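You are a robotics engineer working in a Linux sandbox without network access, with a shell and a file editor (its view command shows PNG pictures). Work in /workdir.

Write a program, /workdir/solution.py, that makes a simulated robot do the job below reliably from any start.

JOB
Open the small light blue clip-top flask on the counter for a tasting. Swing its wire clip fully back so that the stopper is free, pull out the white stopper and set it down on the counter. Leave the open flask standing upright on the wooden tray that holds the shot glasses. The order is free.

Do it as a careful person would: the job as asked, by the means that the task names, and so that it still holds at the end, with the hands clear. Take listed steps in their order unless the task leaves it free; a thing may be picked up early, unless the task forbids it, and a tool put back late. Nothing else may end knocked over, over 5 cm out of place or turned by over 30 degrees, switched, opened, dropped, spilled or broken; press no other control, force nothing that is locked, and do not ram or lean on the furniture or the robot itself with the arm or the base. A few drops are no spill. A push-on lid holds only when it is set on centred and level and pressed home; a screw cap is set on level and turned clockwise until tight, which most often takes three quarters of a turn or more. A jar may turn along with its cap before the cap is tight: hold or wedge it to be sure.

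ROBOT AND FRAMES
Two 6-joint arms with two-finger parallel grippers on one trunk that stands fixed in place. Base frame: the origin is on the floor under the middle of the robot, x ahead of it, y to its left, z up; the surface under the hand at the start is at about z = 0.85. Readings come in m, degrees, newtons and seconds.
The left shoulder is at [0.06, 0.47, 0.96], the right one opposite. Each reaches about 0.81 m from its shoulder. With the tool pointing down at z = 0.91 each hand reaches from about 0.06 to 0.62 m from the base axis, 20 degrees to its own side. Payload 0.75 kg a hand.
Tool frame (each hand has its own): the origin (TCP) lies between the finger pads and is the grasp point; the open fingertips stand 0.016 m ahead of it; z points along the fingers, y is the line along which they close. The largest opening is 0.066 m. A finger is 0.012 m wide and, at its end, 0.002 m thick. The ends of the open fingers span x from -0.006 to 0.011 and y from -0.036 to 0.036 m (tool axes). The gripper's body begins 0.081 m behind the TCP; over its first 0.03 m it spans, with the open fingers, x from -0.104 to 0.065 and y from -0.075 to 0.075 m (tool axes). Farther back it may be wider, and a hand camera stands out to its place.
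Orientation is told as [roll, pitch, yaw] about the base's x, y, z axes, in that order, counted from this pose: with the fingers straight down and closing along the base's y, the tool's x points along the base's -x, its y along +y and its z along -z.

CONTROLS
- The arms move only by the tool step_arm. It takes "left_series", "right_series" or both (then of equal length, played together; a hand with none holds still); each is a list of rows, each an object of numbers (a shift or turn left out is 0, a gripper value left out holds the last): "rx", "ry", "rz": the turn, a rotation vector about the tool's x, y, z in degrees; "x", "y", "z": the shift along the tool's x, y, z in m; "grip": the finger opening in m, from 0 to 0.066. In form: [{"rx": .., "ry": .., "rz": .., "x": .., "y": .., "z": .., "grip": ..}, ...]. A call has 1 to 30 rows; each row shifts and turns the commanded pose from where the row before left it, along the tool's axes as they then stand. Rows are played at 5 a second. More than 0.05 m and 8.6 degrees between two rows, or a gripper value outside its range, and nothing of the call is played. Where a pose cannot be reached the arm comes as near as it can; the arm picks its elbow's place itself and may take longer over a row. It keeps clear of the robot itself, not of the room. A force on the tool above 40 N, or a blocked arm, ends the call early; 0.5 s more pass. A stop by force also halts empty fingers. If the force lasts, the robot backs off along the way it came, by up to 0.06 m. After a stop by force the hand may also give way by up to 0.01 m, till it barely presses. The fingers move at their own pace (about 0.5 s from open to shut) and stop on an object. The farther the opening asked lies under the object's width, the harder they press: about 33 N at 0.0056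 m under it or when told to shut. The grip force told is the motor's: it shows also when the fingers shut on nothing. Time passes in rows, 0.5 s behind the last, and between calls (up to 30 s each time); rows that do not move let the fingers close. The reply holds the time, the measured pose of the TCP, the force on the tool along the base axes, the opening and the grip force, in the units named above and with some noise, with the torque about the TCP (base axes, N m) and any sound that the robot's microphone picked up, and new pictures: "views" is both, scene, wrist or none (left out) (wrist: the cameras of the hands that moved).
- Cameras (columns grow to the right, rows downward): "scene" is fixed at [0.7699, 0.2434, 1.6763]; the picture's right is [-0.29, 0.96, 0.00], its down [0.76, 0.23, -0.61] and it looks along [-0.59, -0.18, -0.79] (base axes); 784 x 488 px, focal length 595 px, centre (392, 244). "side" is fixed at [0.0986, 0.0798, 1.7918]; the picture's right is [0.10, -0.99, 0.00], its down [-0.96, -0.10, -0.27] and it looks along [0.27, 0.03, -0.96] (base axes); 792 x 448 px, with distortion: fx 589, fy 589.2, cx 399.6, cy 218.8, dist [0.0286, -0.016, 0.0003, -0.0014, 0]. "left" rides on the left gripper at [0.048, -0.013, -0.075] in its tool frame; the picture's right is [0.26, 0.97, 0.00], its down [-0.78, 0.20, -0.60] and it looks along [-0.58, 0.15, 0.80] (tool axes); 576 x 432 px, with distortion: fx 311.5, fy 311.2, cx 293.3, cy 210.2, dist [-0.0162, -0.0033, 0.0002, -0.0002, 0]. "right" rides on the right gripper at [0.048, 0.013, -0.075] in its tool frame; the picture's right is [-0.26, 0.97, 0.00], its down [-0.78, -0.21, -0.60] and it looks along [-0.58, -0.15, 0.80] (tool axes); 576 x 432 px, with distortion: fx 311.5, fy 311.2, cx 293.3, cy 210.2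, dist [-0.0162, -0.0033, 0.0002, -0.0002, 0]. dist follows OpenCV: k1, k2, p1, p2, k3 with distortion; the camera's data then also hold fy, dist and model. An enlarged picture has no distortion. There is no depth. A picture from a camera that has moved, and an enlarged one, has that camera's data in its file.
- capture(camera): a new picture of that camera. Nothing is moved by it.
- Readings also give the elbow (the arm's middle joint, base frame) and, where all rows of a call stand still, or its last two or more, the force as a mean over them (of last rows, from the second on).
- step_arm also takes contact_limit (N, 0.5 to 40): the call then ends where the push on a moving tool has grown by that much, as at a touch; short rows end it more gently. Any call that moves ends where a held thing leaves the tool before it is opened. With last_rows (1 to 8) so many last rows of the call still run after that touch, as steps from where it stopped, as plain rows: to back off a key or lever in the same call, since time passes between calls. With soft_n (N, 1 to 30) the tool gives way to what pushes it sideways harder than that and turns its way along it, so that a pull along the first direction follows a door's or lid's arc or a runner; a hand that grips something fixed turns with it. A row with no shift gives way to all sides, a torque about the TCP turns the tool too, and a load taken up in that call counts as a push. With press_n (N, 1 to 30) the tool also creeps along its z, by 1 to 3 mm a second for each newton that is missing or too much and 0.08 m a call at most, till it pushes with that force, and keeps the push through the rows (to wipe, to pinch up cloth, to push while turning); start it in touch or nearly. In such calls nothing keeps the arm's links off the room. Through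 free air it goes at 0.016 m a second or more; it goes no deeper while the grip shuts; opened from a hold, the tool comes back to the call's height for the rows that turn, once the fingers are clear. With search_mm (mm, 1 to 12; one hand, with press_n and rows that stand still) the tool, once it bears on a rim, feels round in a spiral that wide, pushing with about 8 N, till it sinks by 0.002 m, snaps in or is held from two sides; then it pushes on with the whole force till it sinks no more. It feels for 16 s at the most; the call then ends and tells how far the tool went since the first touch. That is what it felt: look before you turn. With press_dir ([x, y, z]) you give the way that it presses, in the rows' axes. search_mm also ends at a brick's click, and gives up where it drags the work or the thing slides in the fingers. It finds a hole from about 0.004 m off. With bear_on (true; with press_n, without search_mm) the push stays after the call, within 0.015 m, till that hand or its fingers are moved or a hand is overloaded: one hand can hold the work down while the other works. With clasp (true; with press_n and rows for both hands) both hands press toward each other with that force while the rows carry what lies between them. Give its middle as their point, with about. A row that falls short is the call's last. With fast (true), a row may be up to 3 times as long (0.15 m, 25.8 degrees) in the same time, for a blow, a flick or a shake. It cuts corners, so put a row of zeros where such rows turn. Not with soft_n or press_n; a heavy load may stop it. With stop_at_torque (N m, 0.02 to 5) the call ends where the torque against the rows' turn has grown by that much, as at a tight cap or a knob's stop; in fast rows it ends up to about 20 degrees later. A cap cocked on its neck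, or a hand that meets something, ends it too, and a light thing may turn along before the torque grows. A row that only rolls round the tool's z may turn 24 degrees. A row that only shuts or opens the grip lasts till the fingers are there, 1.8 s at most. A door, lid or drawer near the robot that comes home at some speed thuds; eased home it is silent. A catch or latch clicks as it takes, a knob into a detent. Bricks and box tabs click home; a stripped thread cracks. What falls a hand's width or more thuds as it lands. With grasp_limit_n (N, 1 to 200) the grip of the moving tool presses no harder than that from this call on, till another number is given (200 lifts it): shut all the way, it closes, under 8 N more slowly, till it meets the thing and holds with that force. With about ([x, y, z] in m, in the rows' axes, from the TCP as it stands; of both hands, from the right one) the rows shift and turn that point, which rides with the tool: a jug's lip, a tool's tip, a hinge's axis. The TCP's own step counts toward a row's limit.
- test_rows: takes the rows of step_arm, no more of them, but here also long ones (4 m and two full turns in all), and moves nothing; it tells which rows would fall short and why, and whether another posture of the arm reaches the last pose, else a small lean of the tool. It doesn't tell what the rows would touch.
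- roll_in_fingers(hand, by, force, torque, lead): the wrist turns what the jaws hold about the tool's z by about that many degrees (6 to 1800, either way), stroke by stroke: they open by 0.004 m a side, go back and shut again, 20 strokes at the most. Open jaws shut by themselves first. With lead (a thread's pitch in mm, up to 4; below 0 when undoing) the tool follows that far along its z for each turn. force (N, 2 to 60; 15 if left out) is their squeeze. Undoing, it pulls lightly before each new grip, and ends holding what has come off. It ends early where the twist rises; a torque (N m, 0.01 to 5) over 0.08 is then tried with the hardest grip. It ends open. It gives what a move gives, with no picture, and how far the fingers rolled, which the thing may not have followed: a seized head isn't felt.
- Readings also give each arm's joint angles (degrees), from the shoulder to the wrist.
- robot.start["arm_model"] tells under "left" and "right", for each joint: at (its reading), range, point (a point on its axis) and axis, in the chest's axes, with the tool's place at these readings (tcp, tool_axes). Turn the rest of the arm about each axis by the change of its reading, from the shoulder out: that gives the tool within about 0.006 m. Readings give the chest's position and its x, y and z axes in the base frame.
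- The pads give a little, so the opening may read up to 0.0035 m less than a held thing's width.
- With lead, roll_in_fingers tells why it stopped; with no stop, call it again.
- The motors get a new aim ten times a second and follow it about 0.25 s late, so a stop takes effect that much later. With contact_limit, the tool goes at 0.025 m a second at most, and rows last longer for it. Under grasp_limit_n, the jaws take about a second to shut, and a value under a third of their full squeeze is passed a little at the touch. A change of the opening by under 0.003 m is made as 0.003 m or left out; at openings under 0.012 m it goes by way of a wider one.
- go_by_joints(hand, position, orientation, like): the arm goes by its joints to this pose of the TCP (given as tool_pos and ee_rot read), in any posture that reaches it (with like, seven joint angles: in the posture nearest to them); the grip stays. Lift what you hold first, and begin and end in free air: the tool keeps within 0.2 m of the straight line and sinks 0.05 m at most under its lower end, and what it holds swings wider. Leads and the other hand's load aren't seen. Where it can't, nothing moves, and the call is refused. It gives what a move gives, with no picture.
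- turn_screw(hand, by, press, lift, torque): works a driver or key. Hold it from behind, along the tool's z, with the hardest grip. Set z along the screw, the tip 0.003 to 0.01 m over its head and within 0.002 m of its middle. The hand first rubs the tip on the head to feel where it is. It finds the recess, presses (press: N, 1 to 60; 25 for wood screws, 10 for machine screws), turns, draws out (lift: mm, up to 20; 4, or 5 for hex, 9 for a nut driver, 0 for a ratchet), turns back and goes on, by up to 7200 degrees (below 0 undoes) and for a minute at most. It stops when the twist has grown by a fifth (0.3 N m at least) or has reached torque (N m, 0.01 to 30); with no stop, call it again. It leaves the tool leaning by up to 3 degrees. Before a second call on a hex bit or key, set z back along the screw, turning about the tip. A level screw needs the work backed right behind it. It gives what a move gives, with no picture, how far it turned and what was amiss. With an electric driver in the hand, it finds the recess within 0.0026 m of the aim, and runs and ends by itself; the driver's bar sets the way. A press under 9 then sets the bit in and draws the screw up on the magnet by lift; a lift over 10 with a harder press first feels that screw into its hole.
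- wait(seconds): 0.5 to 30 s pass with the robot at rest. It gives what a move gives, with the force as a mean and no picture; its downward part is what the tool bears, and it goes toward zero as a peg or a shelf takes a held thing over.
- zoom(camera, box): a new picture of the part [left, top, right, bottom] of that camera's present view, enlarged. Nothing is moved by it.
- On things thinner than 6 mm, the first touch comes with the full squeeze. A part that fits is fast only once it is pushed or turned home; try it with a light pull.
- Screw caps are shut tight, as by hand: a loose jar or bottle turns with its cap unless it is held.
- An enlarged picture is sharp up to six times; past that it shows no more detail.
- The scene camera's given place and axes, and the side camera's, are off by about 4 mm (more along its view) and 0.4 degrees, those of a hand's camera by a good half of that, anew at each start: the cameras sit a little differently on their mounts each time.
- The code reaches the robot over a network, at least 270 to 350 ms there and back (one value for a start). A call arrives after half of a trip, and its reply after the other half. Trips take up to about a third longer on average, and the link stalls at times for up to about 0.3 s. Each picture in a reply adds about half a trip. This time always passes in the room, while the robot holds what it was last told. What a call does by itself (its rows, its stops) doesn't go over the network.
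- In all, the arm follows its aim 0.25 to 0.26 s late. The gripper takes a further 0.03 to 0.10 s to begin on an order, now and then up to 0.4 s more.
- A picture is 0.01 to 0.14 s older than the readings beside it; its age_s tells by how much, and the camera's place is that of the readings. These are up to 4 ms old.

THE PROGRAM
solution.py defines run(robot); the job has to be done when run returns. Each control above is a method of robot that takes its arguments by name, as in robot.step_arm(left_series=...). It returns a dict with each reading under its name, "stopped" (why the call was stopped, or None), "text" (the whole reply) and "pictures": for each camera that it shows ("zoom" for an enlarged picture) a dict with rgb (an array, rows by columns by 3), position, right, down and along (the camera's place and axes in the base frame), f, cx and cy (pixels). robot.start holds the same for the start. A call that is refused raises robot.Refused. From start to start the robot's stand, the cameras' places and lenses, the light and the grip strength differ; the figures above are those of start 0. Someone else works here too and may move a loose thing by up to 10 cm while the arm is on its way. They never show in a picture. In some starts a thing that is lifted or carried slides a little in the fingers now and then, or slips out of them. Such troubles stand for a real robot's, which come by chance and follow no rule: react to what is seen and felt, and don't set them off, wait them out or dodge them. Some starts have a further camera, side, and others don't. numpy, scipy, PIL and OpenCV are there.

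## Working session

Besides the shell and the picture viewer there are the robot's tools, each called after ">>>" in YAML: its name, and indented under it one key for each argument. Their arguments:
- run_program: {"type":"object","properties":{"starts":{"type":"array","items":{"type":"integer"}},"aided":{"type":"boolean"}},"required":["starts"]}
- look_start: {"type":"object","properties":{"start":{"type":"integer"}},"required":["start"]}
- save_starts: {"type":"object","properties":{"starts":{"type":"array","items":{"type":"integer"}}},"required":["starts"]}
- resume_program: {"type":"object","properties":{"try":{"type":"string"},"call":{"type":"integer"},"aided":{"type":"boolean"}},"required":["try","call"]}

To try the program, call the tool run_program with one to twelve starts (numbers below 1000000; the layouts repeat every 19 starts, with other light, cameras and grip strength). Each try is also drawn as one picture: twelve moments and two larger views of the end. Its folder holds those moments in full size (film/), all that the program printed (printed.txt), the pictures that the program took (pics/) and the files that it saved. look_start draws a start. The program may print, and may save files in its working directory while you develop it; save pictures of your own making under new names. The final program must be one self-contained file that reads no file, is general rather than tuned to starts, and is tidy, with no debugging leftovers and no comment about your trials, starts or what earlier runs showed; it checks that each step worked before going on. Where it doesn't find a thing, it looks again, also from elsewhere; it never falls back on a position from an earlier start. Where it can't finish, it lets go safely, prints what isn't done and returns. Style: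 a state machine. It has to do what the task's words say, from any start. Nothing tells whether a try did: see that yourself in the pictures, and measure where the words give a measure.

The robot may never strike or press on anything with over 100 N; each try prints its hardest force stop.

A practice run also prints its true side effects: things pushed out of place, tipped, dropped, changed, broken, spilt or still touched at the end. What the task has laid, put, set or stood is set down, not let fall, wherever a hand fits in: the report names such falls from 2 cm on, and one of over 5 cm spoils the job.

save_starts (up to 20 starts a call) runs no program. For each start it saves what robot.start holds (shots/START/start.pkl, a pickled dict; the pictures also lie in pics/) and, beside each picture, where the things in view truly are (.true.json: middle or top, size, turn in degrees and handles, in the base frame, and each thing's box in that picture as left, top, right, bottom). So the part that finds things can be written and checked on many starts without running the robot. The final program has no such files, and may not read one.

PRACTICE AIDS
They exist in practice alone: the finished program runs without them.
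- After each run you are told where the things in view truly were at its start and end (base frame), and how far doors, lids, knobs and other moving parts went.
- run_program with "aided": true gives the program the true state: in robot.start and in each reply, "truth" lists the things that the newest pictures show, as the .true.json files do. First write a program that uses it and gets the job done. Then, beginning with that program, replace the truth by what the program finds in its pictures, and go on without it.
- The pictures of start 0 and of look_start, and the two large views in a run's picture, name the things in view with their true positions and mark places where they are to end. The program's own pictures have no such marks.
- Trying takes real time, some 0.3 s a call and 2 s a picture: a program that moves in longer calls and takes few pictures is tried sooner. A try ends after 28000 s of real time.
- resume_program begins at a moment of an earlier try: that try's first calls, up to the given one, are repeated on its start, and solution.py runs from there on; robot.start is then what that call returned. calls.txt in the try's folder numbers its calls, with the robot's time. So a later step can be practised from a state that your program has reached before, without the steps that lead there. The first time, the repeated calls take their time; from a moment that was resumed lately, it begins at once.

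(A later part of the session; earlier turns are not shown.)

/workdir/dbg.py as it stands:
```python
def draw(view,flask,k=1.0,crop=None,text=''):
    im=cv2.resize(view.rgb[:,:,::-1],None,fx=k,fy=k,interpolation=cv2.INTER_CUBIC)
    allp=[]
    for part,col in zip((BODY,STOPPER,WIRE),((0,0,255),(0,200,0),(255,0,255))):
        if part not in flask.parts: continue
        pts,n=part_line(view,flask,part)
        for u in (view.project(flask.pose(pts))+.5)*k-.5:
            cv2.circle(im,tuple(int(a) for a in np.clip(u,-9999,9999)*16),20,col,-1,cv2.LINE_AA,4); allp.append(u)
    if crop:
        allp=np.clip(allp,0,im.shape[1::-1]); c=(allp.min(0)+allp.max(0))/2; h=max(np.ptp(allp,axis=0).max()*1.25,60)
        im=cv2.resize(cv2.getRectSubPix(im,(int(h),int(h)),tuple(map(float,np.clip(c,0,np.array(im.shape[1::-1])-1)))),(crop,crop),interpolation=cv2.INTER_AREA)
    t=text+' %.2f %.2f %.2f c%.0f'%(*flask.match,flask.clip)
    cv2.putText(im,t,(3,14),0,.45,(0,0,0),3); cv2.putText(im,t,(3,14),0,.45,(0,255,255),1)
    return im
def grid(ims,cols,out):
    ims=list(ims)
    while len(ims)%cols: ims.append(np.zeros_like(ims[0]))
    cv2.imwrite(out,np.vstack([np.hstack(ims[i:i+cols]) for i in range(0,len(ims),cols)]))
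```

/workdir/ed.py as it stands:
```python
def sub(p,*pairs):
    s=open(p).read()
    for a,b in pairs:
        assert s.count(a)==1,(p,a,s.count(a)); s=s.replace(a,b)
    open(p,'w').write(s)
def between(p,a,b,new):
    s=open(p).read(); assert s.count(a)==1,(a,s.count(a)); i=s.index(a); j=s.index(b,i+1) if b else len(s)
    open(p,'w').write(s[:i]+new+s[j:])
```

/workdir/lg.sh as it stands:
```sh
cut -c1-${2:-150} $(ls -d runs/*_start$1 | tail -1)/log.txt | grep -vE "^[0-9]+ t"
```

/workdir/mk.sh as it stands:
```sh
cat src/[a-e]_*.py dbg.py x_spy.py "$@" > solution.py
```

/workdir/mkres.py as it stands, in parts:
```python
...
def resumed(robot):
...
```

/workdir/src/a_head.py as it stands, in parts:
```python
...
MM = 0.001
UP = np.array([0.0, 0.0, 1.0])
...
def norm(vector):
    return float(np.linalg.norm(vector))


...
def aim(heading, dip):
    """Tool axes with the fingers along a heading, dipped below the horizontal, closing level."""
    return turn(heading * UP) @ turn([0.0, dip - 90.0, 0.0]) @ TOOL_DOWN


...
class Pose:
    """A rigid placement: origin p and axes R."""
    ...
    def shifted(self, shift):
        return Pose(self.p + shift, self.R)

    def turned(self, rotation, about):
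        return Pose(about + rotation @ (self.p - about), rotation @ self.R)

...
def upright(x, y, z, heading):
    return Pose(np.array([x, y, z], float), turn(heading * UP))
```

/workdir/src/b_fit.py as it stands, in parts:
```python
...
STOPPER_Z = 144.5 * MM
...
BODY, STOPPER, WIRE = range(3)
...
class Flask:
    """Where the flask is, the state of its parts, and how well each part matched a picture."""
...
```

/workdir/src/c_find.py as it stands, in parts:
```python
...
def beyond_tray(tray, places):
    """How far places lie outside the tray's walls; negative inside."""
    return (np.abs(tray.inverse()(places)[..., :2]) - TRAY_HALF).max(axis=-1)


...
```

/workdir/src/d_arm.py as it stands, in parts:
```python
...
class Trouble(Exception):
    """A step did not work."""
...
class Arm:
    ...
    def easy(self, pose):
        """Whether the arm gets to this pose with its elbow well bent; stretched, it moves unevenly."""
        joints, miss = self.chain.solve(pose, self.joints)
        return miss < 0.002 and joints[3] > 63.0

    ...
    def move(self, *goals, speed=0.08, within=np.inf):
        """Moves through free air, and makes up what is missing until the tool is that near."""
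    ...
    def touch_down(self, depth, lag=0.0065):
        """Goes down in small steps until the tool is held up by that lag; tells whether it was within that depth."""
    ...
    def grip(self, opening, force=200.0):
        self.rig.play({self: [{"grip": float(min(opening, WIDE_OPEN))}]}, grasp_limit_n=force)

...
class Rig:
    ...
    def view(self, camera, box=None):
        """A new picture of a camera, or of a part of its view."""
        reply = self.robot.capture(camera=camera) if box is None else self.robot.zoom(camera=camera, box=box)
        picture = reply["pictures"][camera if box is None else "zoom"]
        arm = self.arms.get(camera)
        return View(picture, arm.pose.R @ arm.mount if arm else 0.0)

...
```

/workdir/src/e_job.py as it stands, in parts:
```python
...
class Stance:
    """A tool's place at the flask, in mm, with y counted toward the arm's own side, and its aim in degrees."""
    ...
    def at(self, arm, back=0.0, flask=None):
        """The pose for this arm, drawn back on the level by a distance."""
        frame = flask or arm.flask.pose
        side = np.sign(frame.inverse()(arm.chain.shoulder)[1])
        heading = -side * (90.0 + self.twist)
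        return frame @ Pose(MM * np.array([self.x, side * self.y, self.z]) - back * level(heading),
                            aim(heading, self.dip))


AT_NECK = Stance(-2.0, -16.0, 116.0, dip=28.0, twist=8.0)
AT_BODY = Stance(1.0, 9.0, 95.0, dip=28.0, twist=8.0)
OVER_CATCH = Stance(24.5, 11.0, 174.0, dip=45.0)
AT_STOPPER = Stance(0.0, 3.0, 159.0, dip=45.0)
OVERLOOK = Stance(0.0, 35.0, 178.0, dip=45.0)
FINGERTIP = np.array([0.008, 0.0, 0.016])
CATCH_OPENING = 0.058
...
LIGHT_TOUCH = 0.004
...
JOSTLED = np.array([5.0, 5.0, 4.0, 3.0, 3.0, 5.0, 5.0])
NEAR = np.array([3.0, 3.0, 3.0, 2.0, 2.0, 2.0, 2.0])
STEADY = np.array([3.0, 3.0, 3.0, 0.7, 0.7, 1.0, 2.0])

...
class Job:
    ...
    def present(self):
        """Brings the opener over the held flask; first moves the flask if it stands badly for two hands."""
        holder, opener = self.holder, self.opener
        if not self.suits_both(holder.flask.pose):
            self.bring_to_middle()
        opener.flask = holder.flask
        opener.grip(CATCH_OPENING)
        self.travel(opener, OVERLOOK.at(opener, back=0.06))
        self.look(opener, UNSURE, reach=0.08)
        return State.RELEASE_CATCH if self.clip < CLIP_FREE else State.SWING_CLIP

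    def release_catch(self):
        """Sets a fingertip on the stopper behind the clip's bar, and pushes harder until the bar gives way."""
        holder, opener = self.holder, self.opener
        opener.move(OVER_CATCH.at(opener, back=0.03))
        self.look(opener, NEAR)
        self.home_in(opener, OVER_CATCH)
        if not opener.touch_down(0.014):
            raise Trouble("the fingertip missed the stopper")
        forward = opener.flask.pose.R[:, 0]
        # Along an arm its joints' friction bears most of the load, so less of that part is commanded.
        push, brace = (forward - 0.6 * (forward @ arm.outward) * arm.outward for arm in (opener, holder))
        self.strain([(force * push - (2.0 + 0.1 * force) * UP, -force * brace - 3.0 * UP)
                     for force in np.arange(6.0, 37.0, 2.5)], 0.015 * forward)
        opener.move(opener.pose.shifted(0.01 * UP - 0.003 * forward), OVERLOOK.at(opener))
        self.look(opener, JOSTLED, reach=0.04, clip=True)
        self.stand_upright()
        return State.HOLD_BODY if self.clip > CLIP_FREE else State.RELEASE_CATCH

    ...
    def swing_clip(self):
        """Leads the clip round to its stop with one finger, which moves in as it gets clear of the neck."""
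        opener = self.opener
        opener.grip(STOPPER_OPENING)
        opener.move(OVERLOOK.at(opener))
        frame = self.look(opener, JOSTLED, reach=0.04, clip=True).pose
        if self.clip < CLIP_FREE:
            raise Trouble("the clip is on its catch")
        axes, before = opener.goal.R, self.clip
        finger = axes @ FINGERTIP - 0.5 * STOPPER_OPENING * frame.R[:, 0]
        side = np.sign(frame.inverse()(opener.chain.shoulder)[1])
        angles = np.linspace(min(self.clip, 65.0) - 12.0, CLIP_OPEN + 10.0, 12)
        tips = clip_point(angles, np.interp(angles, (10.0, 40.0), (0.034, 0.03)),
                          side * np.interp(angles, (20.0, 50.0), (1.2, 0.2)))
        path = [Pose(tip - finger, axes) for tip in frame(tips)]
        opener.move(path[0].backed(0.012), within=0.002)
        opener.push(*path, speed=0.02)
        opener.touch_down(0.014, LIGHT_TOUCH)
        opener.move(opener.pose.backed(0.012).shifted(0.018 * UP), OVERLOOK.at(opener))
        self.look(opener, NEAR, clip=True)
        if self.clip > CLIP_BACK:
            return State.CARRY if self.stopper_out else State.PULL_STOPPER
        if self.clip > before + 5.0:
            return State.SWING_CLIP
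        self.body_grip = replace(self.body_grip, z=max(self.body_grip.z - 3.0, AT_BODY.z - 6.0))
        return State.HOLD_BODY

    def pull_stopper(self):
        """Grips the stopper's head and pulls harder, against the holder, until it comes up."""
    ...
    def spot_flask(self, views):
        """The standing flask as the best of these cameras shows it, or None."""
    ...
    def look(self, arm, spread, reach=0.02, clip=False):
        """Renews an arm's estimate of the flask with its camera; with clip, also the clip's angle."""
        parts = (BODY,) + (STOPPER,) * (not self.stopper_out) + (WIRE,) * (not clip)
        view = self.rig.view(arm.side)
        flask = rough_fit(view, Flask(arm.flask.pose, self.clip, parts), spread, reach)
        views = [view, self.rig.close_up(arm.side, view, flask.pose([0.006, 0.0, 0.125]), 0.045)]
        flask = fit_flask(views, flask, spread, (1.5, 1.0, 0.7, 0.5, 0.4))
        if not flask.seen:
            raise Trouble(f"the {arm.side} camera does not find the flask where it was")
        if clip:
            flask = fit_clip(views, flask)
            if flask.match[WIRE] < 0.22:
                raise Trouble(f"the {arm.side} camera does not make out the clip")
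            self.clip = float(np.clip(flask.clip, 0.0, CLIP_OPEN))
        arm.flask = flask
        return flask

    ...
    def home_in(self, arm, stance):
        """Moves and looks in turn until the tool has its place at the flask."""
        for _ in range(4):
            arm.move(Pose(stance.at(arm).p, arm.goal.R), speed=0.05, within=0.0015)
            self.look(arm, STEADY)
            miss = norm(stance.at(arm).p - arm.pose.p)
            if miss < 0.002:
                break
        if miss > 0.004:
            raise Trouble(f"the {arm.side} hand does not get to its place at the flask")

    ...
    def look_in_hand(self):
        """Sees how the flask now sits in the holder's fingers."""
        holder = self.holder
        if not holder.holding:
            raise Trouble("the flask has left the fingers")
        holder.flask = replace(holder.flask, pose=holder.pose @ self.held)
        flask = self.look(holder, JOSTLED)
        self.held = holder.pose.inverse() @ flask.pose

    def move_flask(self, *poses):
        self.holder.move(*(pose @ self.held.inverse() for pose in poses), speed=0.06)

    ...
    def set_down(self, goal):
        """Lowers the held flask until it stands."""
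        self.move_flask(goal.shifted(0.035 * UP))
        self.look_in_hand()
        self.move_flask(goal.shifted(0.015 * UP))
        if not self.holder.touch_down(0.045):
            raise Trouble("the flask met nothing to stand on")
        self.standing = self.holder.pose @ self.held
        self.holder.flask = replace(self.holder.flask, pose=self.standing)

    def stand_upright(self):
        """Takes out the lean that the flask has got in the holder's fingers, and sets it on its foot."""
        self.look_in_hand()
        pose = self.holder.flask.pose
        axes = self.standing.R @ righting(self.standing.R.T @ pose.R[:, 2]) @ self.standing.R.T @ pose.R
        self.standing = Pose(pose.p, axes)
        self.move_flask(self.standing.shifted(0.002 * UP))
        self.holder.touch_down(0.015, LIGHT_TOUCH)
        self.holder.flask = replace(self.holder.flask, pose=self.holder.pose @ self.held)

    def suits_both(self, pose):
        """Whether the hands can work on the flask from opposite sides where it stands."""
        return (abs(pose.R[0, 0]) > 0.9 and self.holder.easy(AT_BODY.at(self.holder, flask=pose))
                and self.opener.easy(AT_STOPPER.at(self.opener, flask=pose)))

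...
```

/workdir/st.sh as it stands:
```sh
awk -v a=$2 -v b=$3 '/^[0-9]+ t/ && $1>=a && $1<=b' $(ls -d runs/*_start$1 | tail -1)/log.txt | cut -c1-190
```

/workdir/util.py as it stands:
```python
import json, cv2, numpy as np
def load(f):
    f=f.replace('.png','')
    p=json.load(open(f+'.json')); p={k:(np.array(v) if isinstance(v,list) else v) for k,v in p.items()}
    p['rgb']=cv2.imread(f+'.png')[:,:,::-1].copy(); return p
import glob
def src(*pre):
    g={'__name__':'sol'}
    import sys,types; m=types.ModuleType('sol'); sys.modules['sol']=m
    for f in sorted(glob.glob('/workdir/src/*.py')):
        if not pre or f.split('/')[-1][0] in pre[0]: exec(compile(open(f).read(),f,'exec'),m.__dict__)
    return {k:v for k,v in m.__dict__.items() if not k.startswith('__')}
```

```bash
cd /workdir && cut -c1-190 runs/027_start9/log.txt
```

```text
STATE pull_stopper call 2
3 t465 R2 [456 -75 1019] F[20 14 3] w39.8 g0.0 | f[452 -59 920] y-86 t1 c85.0 s[454 -59 992] 
  look 5 r d [0.1 -0.0 0.6] r [1.7 -0.4 0.8] m 47 66 49 clip 83 tool [-0.4 14.7 163.3] h-91
6 t468 R3 [454 -66 1008] F[-17 -12 -3] w39.8 g0.0 | f[452 -59 920] y-86 t1 c85.0 s[454 -59 992] 
7 t469 R2 [454 -66 1009] F[-15 -10 -6] w39.8 g0.1 | f[452 -59 920] y-86 t1 c85.0 s[454 -59 992] 
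  look 9 r d [0.0 0.2 -0.4] r [0.2 -0.0 0.1] m 49 61 49 clip 83 tool [0.1 5.3 153.1] h-90
10 t474 R2 [454 -65 1010] F[-7 -5 1] w18.8 g6.9 | f[452 -59 920] y-86 t2 c85.0 s[453 -59 992] 
11 t475 R2 [454 -65 1010] F[-7 -5 -0] w18.2 g20.4 | f[452 -59 920] y-86 t2 c85.0 s[453 -59 992] 
12 t477 L5 [443 -56 934] F[2 -4 4] w30.5 g22.1 R5 [454 -65 1010] F[-14 -10 -14] w18.2 g20.3 | f[451 -59 920] y-86 t2 c85.0 s[453 -59 992] 
13 t478 L3 [443 -55 935] F[2 -2 6] w30.5 g22.2 R3 [455 -65 1011] F[-8 -5 -12] w18.2 g20.3 | f[452 -59 921] y-86 t2 c85.0 s[453 -59 992] 
14 t480 L3 [443 -55 935] F[-2 1 8] w30.5 g21.5 R3 [455 -65 1011] F[6 3 -8] w18.2 g20.8 | f[452 -59 921] y-86 t2 c85.0 s[453 -59 993] 
15 t481 L3 [443 -55 935] F[-1 1 10] w30.5 g22.4 R3 [455 -65 1012] F[2 1 -11] w18.2 g20.3 | f[452 -59 921] y-86 t2 c85.0 s[453 -59 993] 
16 t482 L3 [443 -55 935] F[1 1 12] w30.5 g21.8 R3 [455 -65 1012] F[3 2 -12] w18.2 g20.4 | f[452 -58 921] y-86 t2 c85.0 s[453 -59 993] 
17 t484 L3 [444 -55 936] F[2 -4 15] w30.5 g22.5 R3 [455 -65 1012] F[8 4 -14] w18.2 g20.7 | f[453 -58 921] y-86 t2 c85.0 s[454 -58 993] 
18 t485 L3 [444 -54 934] F[-3 1 16] w30.7 g22.4 R3 [454 -60 1036] F[4 2 -5] w18.2 g20.1 | f[453 -57 920] y-86 t2 c85.0 s[452 -53 1017]  heard: pop
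19 t488 L10 [444 -54 934] F[-4 3 1] w30.7 g22.3 R10 [454 -60 1037] F[10 6 3] w18.2 g20.8 | f[453 -57 920] y-86 t2 c85.0 s[452 -53 1018] 
```

```bash
cd /workdir && cat > xa.py <<'E'
def run(robot):
    global AT_STOPPER
    j=resumed(robot)
    AT_STOPPER=Stance(0.0,5.0,153.0,dip=45.0)
    def g():
        j.opener.grip(0.0,force=8.0); j.opener.grip(0.0,force=10.0); return True
    j.opener.grasp=g
    try: j.pull_stopper()
    except Trouble: pass
E
python3 mkres.py runs/026_start9 294 322 xa.py
```

```text
(no output)
```

>>> resume_program:
  try: "026_start9"
  call: 320
  aided: true

```text
start 9: the program ran to its end; ended at 492 s after 22 calls; force stops 0; side effects: flask blue is still touched; picture: runs/028_start9/film.png
truly, at the start (base frame, m): wire clip middle [0.49, -0.01, 0.988], turned to 0.0 degrees (shut 0.0, open 85.0); blue clip top flask middle [0.486, -0.01, 0.92], turned -90.0 degrees; wooden tray middle [0.53, 0.25, 0.881], turned -90.0 degrees; bottle stopper middle [0.49, -0.01, 0.991], turned -90.0 degrees; shot glass middle [0.49, 0.36, 0.889], turned -90.0 degrees
truly, at the end (base frame, m): wire clip middle [0.431, -0.059, 0.965], turned to 85.0 degrees (shut 0.0, open 85.0); blue clip top flask middle [0.452, -0.057, 0.92], turned -85.0 degrees; wooden tray middle [0.53, 0.25, 0.881], turned -90.0 degrees; bottle stopper middle [0.454, -0.056, 0.992], turned -85.0 degrees; certificate card middle [0.63, -0.31, 0.85], its own corners [[0.599, -0.243, 0.85], [0.586, -0.369, 0.85], [0.661, -0.377, 0.85], [0.674, -0.251, 0.85]], 100% lying open; shot glass middle [0.49, 0.36, 0.889], turned -90.0 degrees; shot glass middle [0.59, 0.36, 0.889], turned -90.0 degrees; box lid middle [0.82, -0.29, 0.947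], turned -95.0 degrees; gift box middle [0.82, -0.29, 0.898], turned -95.0 degrees
truly, parts that move: wire clip turns from 0 (shut) to 85 (open) degrees: 0 at the start, 0 to 85 on the way, 85 at the end
```

```bash
cd /workdir && cut -c1-190 runs/028_start9/log.txt | tail -22
```

```text
STATE pull_stopper call 2
3 t465 R2 [456 -75 1019] F[20 14 3] w39.8 g0.0 | f[452 -59 920] y-86 t1 c85.0 s[454 -59 992] 
  look 5 r d [0.0 -0.2 0.6] r [1.7 -0.5 0.7] m 50 71 49 clip 83 tool [-0.5 14.6 163.3] h-90
6 t468 R3 [454 -65 1009] F[-18 -12 -4] w39.8 g0.0 | f[452 -59 920] y-86 t1 c85.0 s[454 -59 992] 
  look 8 r d [0.1 0.2 -0.3] r [0.2 0.0 0.2] m 49 62 48 clip 83 tool [1.1 4.6 152.6] h-90
9 t472 R2 [455 -64 1009] F[-12 -9 -0] w18.8 g7.0 | f[452 -59 920] y-86 t2 c85.0 s[453 -59 992] 
10 t474 R2 [455 -64 1009] F[-12 -9 -1] w18.6 g8.7 | f[452 -59 920] y-86 t2 c85.0 s[453 -59 992] 
11 t476 L6 [442 -56 934] F[2 -3 4] w30.4 g21.4 R6 [454 -64 1009] F[-2 -2 -6] w18.6 g8.0 | f[451 -59 920] y-86 t2 c85.0 s[452 -59 992] 
12 t477 L3 [442 -55 934] F[4 -3 5] w30.4 g21.3 R3 [454 -64 1009] F[0 1 -6] w18.5 g8.9 | f[451 -59 920] y-86 t2 c85.0 s[452 -59 992] 
13 t478 L3 [442 -55 934] F[-1 1 8] w30.4 g21.9 R3 [454 -64 1009] F[-2 -1 -10] w18.6 g9.1 | f[451 -59 920] y-86 t2 c85.0 s[452 -59 992] 
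14 t480 L3 [443 -55 934] F[-1 1 10] w30.4 g21.7 R3 [454 -64 1010] F[-0 0 -11] w18.6 g9.2 | f[451 -59 920] y-86 t2 c85.0 s[452 -59 992] 
15 t481 L3 [443 -54 934] F[0 2 11] w30.4 g21.1 R3 [454 -63 1011] F[-3 -1 -15] w18.8 g8.6 | f[452 -58 920] y-86 t2 c85.0 s[452 -58 992] 
16 t483 L3 [444 -54 934] F[3 -3 15] w30.4 g21.7 R3 [455 -62 1014] F[2 1 -14] w18.5 g8.4 | f[452 -58 920] y-86 t2 c85.0 s[453 -57 992] 
17 t484 L3 [444 -54 934] F[3 -2 16] w30.4 g21.7 R3 [455 -62 1015] F[-0 -0 -16] w18.5 g8.7 | f[452 -58 920] y-86 t2 c85.0 s[453 -57 992] 
18 t486 L3 [444 -54 934] F[5 -2 18] w30.4 g21.9 R3 [455 -62 1015] F[2 1 -16] w18.6 g8.3 | f[452 -58 920] y-86 t2 c85.0 s[454 -56 992] 
19 t487 L3 [444 -53 934] F[-5 6 20] w30.4 g21.6 R3 [456 -61 1018] F[7 4 -17] w18.5 g8.2 | f[453 -57 920] y-85 t2 c85.0 s[454 -55 992] 
20 t488 L3 [445 -53 934] F[4 -1 23] w30.4 g21.8 R3 [456 -60 1019] F[15 8 -14] w18.5 g8.5 | f[453 -57 920] y-85 t2 c85.0 s[455 -55 992] 
21 t490 L3 [443 -54 934] F[-2 2 -0] w30.4 g21.6 R3 [455 -58 1054] F[9 6 5] w0.0 g6.8 | f[452 -57 920] y-85 t2 c85.0 s[453 -56 992] stopped in row 3 (right hand): the held thing left the tool
22 t492 L5 [443 -54 934] F[-1 0 -4] w30.4 g21.5 R5 [454 -58 1054] F[-4 -2 -8] w0.0 g6.9 | f[452 -57 920] y-85 t2 c85.0 s[454 -56 992] 
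TROUBLE pull_stopper the fingers slid off the stopper
```

```bash
cd /workdir && cat > e1.py <<'E'
from ed import *
p='src/e_job.py'
sub(p,('AT_STOPPER = Stance(0.0, 3.0, 159.0, dip=45.0)','AT_STOPPER = Stance(0.0, 5.0, 153.5, dip=45.0)'),
('''                            aim(heading, self.dip))

''','''                            aim(heading, self.dip))

    def place(self, arm):
        """Where the tool belongs while it stays turned as it is."""
        pose, anchor = self.at(arm), arm.flask.pose(min(self.z * MM, STOPPER_Z) * UP)
        return pose.turned(arm.pose.R @ pose.R.T, anchor).p

'''),
('''            arm.move(Pose(stance.at(arm).p, arm.goal.R), speed=0.05, within=0.0015)
            self.look(arm, STEADY)
            miss = norm(stance.at(arm).p - arm.pose.p)''','''            arm.move(Pose(stance.place(arm), arm.goal.R), speed=0.05, within=0.0015)
            self.look(arm, STEADY)
            miss = norm(stance.place(arm) - arm.pose.p)'''),
('''        opener.move(opener.pose.shifted(0.01 * UP - 0.003 * forward), OVERLOOK.at(opener))
        self.look(opener, JOSTLED, reach=0.04, clip=True)
        self.stand_upright()
''','''        opener.move(opener.pose.shifted(0.015 * UP - 0.003 * forward), OVERLOOK.at(opener, back=0.02).shifted(0.01 * UP))
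        self.stand_upright()
        self.look(opener, JOSTLED, reach=0.04, clip=True)
'''),
('(0.034, 0.03)','(0.032, 0.03)'),('(1.2, 0.2)','(1.04, 0.2)'),
('STEADY = np','IN_HAND = np.array([4.0, 4.0, 4.0, 3.0, 3.0, 1.0, 1.0])\nSTEADY = np'),
('flask = self.look(holder, JOSTLED)\n        self.held','flask = self.look(holder, IN_HAND)\n        self.held'),
('(WIRE,) * (not clip)','(WIRE,) * (not clip and not arm.holding)'),
)
between(p,'    def stand_upright','    def suits_both','''    def stand_upright(self):
        """Stands the flask at its place again after a push has moved it and turned it in the fingers."""
        self.look_in_hand()
        lifted = self.standing.shifted(0.008 * UP)
        self.move_flask(Pose(np.append(self.holder.flask.pose.p[:2], lifted.p[2]), lifted.R), lifted)
        self.land(0.025, LIGHT_TOUCH)

''')
sub(p,('''        if not self.holder.touch_down(0.045):
            raise Trouble("the flask met nothing to stand on")
''','''        self.land(0.045)

    def land(self, *touch):
        if not self.holder.touch_down(*touch):
            raise Trouble("the flask met nothing to stand on")
'''),
('''        return (abs(pose.R[0, 0]) > 0.9 and self.holder.easy(AT_BODY.at(self.holder, flask=pose))
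''','''        return (abs(pose.R[0, 0]) > 0.9 and beyond_tray(self.tray, pose.p) > 0.06
                and self.holder.easy(AT_BODY.at(self.holder, flask=pose))
'''))
E
python3 e1.py && sh lg.sh 10 | sed -n '1,30p'; sh st.sh 12 36 66
```

```text
mounts [1.6 -0.9 -1.7] [-1.0 1.0 1.1]
STATE survey call 0
  FLASK ('437 -61 850', -178, '43 86 52')
  TRAY 490 202 850 0 0.29
STATE approach call 6
  look 11 l d [16.4 -4.8 14.1] r [-2.2 -0.9 -2.4] m 63 55 37 clip 0 tool [32.7 -89.4 105.4] h100
  look 15 l d [-5.2 3.8 -2.1] r [-1.1 0.3 -0.2] m 63 52 36 clip -0 tool [-1.4 -31.1 118.2] h98
STATE hold_neck call 15
  look 18 l d [-1.7 2.7 -1.6] r [-0.1 -0.1 -0.2] m 65 34 38 clip -0 tool [-4.0 18.9 116.9] h98
  look 22 l d [0.8 -1.0 1.0] r [-0.0 -0.2 -0.1] m 67 37 38 clip -0 tool [-0.4 15.2 114.3] h98
  look 26 l d [-0.7 1.1 -1.1] r [-0.1 0.1 -0.1] m 66 39 38 clip -0 tool [-2.5 18.3 117.7] h99
  look 30 l d [0.2 -1.2 1.2] r [-0.0 -0.1 -0.1] m 66 37 37 clip -0 tool [-1.6 15.4 113.8] h99
STATE present call 34
  look 38 r d [-5.7 49.2 -32.2] r [-15.0 3.7 1.1] m 38 72 40 clip -0 tool [-1.1 157.7 167.9] h-94
STATE release_catch call 38
  look 41 r d [0.0 0.0 0.0] r [0.0 0.0 0.0] m 38 72 40 clip -0 tool [11.5 58.0 175.3] h-92
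TROUBLE release_catch the right camera does not find the flask where it was
STATE recover call 41
STATE survey call 54
  FLASK ('446 -64 850', -180, '59 65 36')
  TRAY 484 200 850 0 0.22
STATE approach call 60
  look 64 l d [2.4 8.5 10.4] r [-2.1 0.2 0.5] m 75 54 34 clip -0 tool [12.0 -76.4 110.5] h98
  look 68 l d [-1.9 1.0 -1.4] r [0.4 0.5 0.6] m 76 52 33 clip 1 tool [1.3 -33.2 117.4] h98
STATE hold_neck call 68
  look 71 l d [-1.9 -1.0 -1.9] r [-0.0 0.1 0.4] m 79 39 31 clip 1 tool [-3.1 15.2 118.0] h97
  look 74 l d [0.5 -0.6 0.1] r [-0.1 -0.1 0.2] m 79 37 33 clip 1 tool [-1.3 14.7 114.9] h97
STATE present call 78
  look 82 r d [-12.5 -7.5 -9.1] r [-1.1 0.5 -0.2] m 41 67 47 clip 1 tool [-12.9 87.7 185.4] h-90
STATE release_catch call 82
37 t60 R2 [410 -70 1016] F[-16 -12 -5] w58.0 g0.1 | f[437 -61 920] y-90 t0 c0.0 s[440 -61 992] 
38 t61 R2 [410 -70 1016] F[-16 -12 -5] w58.0 g0.1 | f[437 -61 920] y-90 t0 c0.0 s[440 -61 992] 
39 t63 R2 [412 -68 1018] F[-16 -12 -7] w58.0 g0.1 | f[437 -61 920] y-90 t0 c0.0 s[440 -61 992] 
42 t66 R2 [412 -68 1014] F[-6 -4 2] w58.0 g0.1 | f[437 -61 920] y-90 t0 c0.0 s[440 -61 992] 
43 t67 R2 [412 -68 1012] F[2 1 6] w58.0 g0.0 | f[437 -61 920] y-90 t0 c0.0 s[440 -61 992] 
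44 t68 R2 [413 -67 1010] F[4 2 8] w58.0 g0.0 | f[437 -61 920] y-90 t0 c0.0 s[440 -61 992] 
45 t70 R2 [413 -67 1009] F[7 4 11] w58.0 g0.0 | f[437 -61 920] y-89 t0 c0.0 s[441 -60 991] 
46 t71 R2 [413 -67 1009] F[8 5 12] w57.8 g0.1 | f[438 -60 920] y-89 t0 c0.0 s[441 -60 991] 
47 t72 R2 [414 -66 1009] F[12 8 16] w57.6 g0.0 | f[438 -60 920] y-89 t0 c0.0 s[442 -60 992] 
48 t74 L6 [457 -63 975] F[-6 0 0] w15.5 g22.7 R6 [413 -66 1009] F[-2 -4 -3] w58.5 g0.7 | f[438 -60 920] y-89 t1 c-0.0 s[443 -59 992] 
49 t76 L3 [458 -62 975] F[-8 0 1] w15.5 g22.7 R3 [411 -64 1010] F[2 -4 -4] w58.9 g2.4 | f[439 -60 920] y-88 t1 c0.1 s[443 -59 992] 
50 t77 L3 [458 -62 975] F[-11 -0 2] w15.5 g22.2 R3 [410 -64 1009] F[-1 -6 -3] w59.4 g3.0 | f[439 -60 920] y-88 t1 c0.1 s[443 -59 992] 
51 t79 L3 [459 -62 975] F[-15 -1 2] w15.5 g22.2 R3 [410 -64 1009] F[8 -2 -2] w59.8 g4.1 | f[440 -59 920] y-88 t1 c0.1 s[443 -58 992] 
52 t80 L3 [460 -62 975] F[-16 -0 -0] w15.5 g22.2 R3 [410 -64 1009] F[3 -6 -3] w60.1 g5.4 | f[441 -59 920] y-87 t1 c0.2 s[444 -58 992] 
53 t82 L3 [463 -60 975] F[-9 -8 -0] w15.5 g22.2 R3 [409 -62 1010] F[10 -3 -1] w60.8 g6.5 | f[449 -56 920] y-87 t7 c0.3 s[444 -56 992] 
54 t84 L3 [463 -59 975] F[-23 -0 0] w15.5 g22.5 R3 [409 -62 1010] F[4 -8 -9] w61.7 g8.0 | f[449 -56 920] y-87 t7 c0.3 s[444 -56 992] 
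55 t85 L3 [464 -59 976] F[-11 -10 2] w15.5 g22.3 R3 [409 -62 1010] F[4 -9 -7] w61.6 g7.8 | f[450 -56 921] y-87 t7 c0.3 s[445 -56 992] 
56 t87 L3 [509 -25 976] F[-6 5 0] w15.1 g22.3 R3 [384 -46 1011] F[7 6 3] w58.1 g0.0 | f[489 -27 921] y-83 t4 c17.4 s[494 -21 992] 
57 t88 L3 [509 -25 977] F[-9 8 -2] w14.9 g21.2 R3 [384 -47 1011] F[-8 -7 -8] w58.1 g0.0 | f[490 -26 921] y-83 t4 c17.4 s[494 -21 992] 
58 t90 R7 [437 -90 1026] F[-18 -10 -7] w58.1 g0.1 | f[490 -26 921] y-83 t4 c17.4 s[494 -21 992] 
63 t95 L2 [511 -32 976] F[-17 14 -1] w14.9 g21.7 | f[492 -29 920] y-82 t1 c17.4 s[497 -28 992] 
64 t97 L2 [511 -33 976] F[7 -5 7] w14.9 g21.3 | f[493 -30 920] y-82 t1 c17.4 s[497 -29 992] 
65 t98 L2 [512 -34 976] F[7 -5 8] w14.9 g21.6 | f[493 -30 920] y-82 t1 c17.4 s[497 -30 992] 
66 t100 L6 [511 -33 976] F[-6 4 -2] w14.9 g21.3 | f[493 -30 920] y-82 t1 c17.4 s[497 -30 992] 
```

```bash
cd /workdir && cat > e2.py <<'E'
from ed import *
p='src/e_job.py'
sub(p,('''        opener.flask = holder.flask
        opener.grip(CATCH_OPENING)''','''        seen = self.spot_flask({camera: self.rig.view(camera) for camera in self.rig.fixed})
        if not seen or norm(seen.top - holder.flask.top) > 0.05:
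            seen = holder.flask
        opener.flask = Flask(upright(*(seen.top - STOPPER_Z * UP), holder.flask.pose.heading))
        opener.grip(CATCH_OPENING)'''),
('''        for _ in range(4):
            arm.move(Pose(stance.place(arm), arm.goal.R), speed=0.05, within=0.0015)''','''        for share in (1.0, 0.8, 0.6, 0.6):
            arm.move(Pose(arm.pose.p + share * (stance.place(arm) - arm.pose.p), arm.goal.R), speed=0.05, within=0.0015)'''))
E
python3 e2.py && sh mk.sh && cat t26.py | head -40 && python3 t26.py 'runs/026_start10/look038*' right v
```

```text
from util import *; globals().update(src()); exec(open('dbg.py').read())
import pickle,re,sys,time,types,sol
from multiprocessing import Pool
np.set_printoptions(suppress=True,linewidth=200,precision=1)
def L(f):
    d=pickle.load(open(f,'rb')); vs=[View({**p,'rgb':cv2.imdecode(p['rgb'],1)}) for p in d['pics']]
    F=lambda t:Flask(Pose(t[0],t[1]),t[2],t[3]); d['g']=F(d['guess']); return d,vs,F(d['fit']),Pose(*d['tool'])
def truths(run):
    T={}; last=None
    for l in open(run+'/log.txt'):
        m=re.search(r'f\[(\S+) (\S+) (\S+)\] y(-?\d+) t(\d+) c(-?[\d.]+) s\[(\S+) (\S+) (\S+)\]',l)
        if m: last=np.array([float(a) for a in m.groups()])
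        if l.startswith('STATE'): st=l.split()[1]
        m=re.match(r'  look (\d+)',l)
        if m: T[int(m[1])]=(st,last)
    return T
def one(a):
    run,side=a; out=[]; fl=None; prev=None
    for n,(st,t) in truths(run).items():
        if t is None or n>260: continue
        d,vs,old,tool=L(run+'/look%03d.pkl'%n)
        if d['side']!=side or len(vs)<2: continue
        g=d['g']
        if fl is not None and st not in ('present',) and d['spread'][0]<10: g=replace(g,pose=g.pose@prev.pose.inverse()@fl.pose)
        arm=types.SimpleNamespace(flask=g,side=side)
        job=types.SimpleNamespace(stopper_out=d['out'],clip=t[5],rig=types.SimpleNamespace(view=lambda c:vs[0],close_up=lambda *a:vs[1]),opener=arm if side=='right' else None)
        try: fl=Job.look(job,arm,d['spread'],**d['k'])
        except Trouble: print('LOST',run,n); fl=None; continue
        prev=old
        e=lambda f:np.r_[f.top*1000-t[6:9] if not d['out'] else [np.nan]*3,np.degrees(f.pose.R[:2,2]),wrap(f.pose.heading-t[3]+90)]
        out.append(np.r_[n,e(old),e(fl),job.clip-t[5],np.array(fl.match)*100])
    return np.array(out)
if __name__=='__main__':
    runs=sorted(glob.glob('runs/'+sys.argv[1])); side=sys.argv[2]
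    for run,o in zip(runs,Pool(2).map(one,[(r,side) for r in runs],1)):
        print(run[5:].ljust(12),len(o),'old sd',np.nanstd(o[:,1:7],0),'new sd',np.nanstd(o[:,7:13],0),'mean',np.nanmean(o[:,7:13],0),'clip',o[:,13].min().round(),o[:,13].max().round(),'minS',o[:,15].min().round())
        if len(sys.argv)>3: print(o[:,[0,*range(7,17)]])
```

```bash
cd /workdir && sed -i 's/SimpleNamespace(flask=g,side=side)/SimpleNamespace(flask=g,side=side,holding=d["opening"]<0.035)/' t26.py && python3 t26.py '026_start10' right v | head -8
```

```text
026_start10  10 old sd [ 2.1 19.6  7.8  0.5  6.1  1.5] new sd [1.8 4.4 2.1 0.5 1.8 0.6] mean [-2.3  0.8  0.1  1.7  1.3  0.7] clip -1.0 0.0 minS 49.0
[[ 38.   -3.7  12.5  -4.5   1.4  -2.   -0.3   0.   41.9  69.7  42.7]
 [ 41.    2.5   1.9  -2.4   3.    0.6   1.1   0.   27.9  49.5  43.9]
 [ 82.   -4.5   2.7  -0.5   1.2   0.3   0.7   0.   37.7  70.7  46.8]
 [ 85.   -2.9   0.2   0.1   1.4   0.8   1.5   0.   36.9  71.   42.2]
 [ 90.   -1.8   1.7  -0.6   1.2   0.6   1.1   0.   14.9  65.9  45.9]
 [106.   -2.9  -2.6   1.4   1.8   4.4   1.   -0.1  41.3  73.8  43. ]
 [134.   -2.5  -3.4   2.8   2.    3.9  -0.6  -0.3  67.3  75.   39.9]
```

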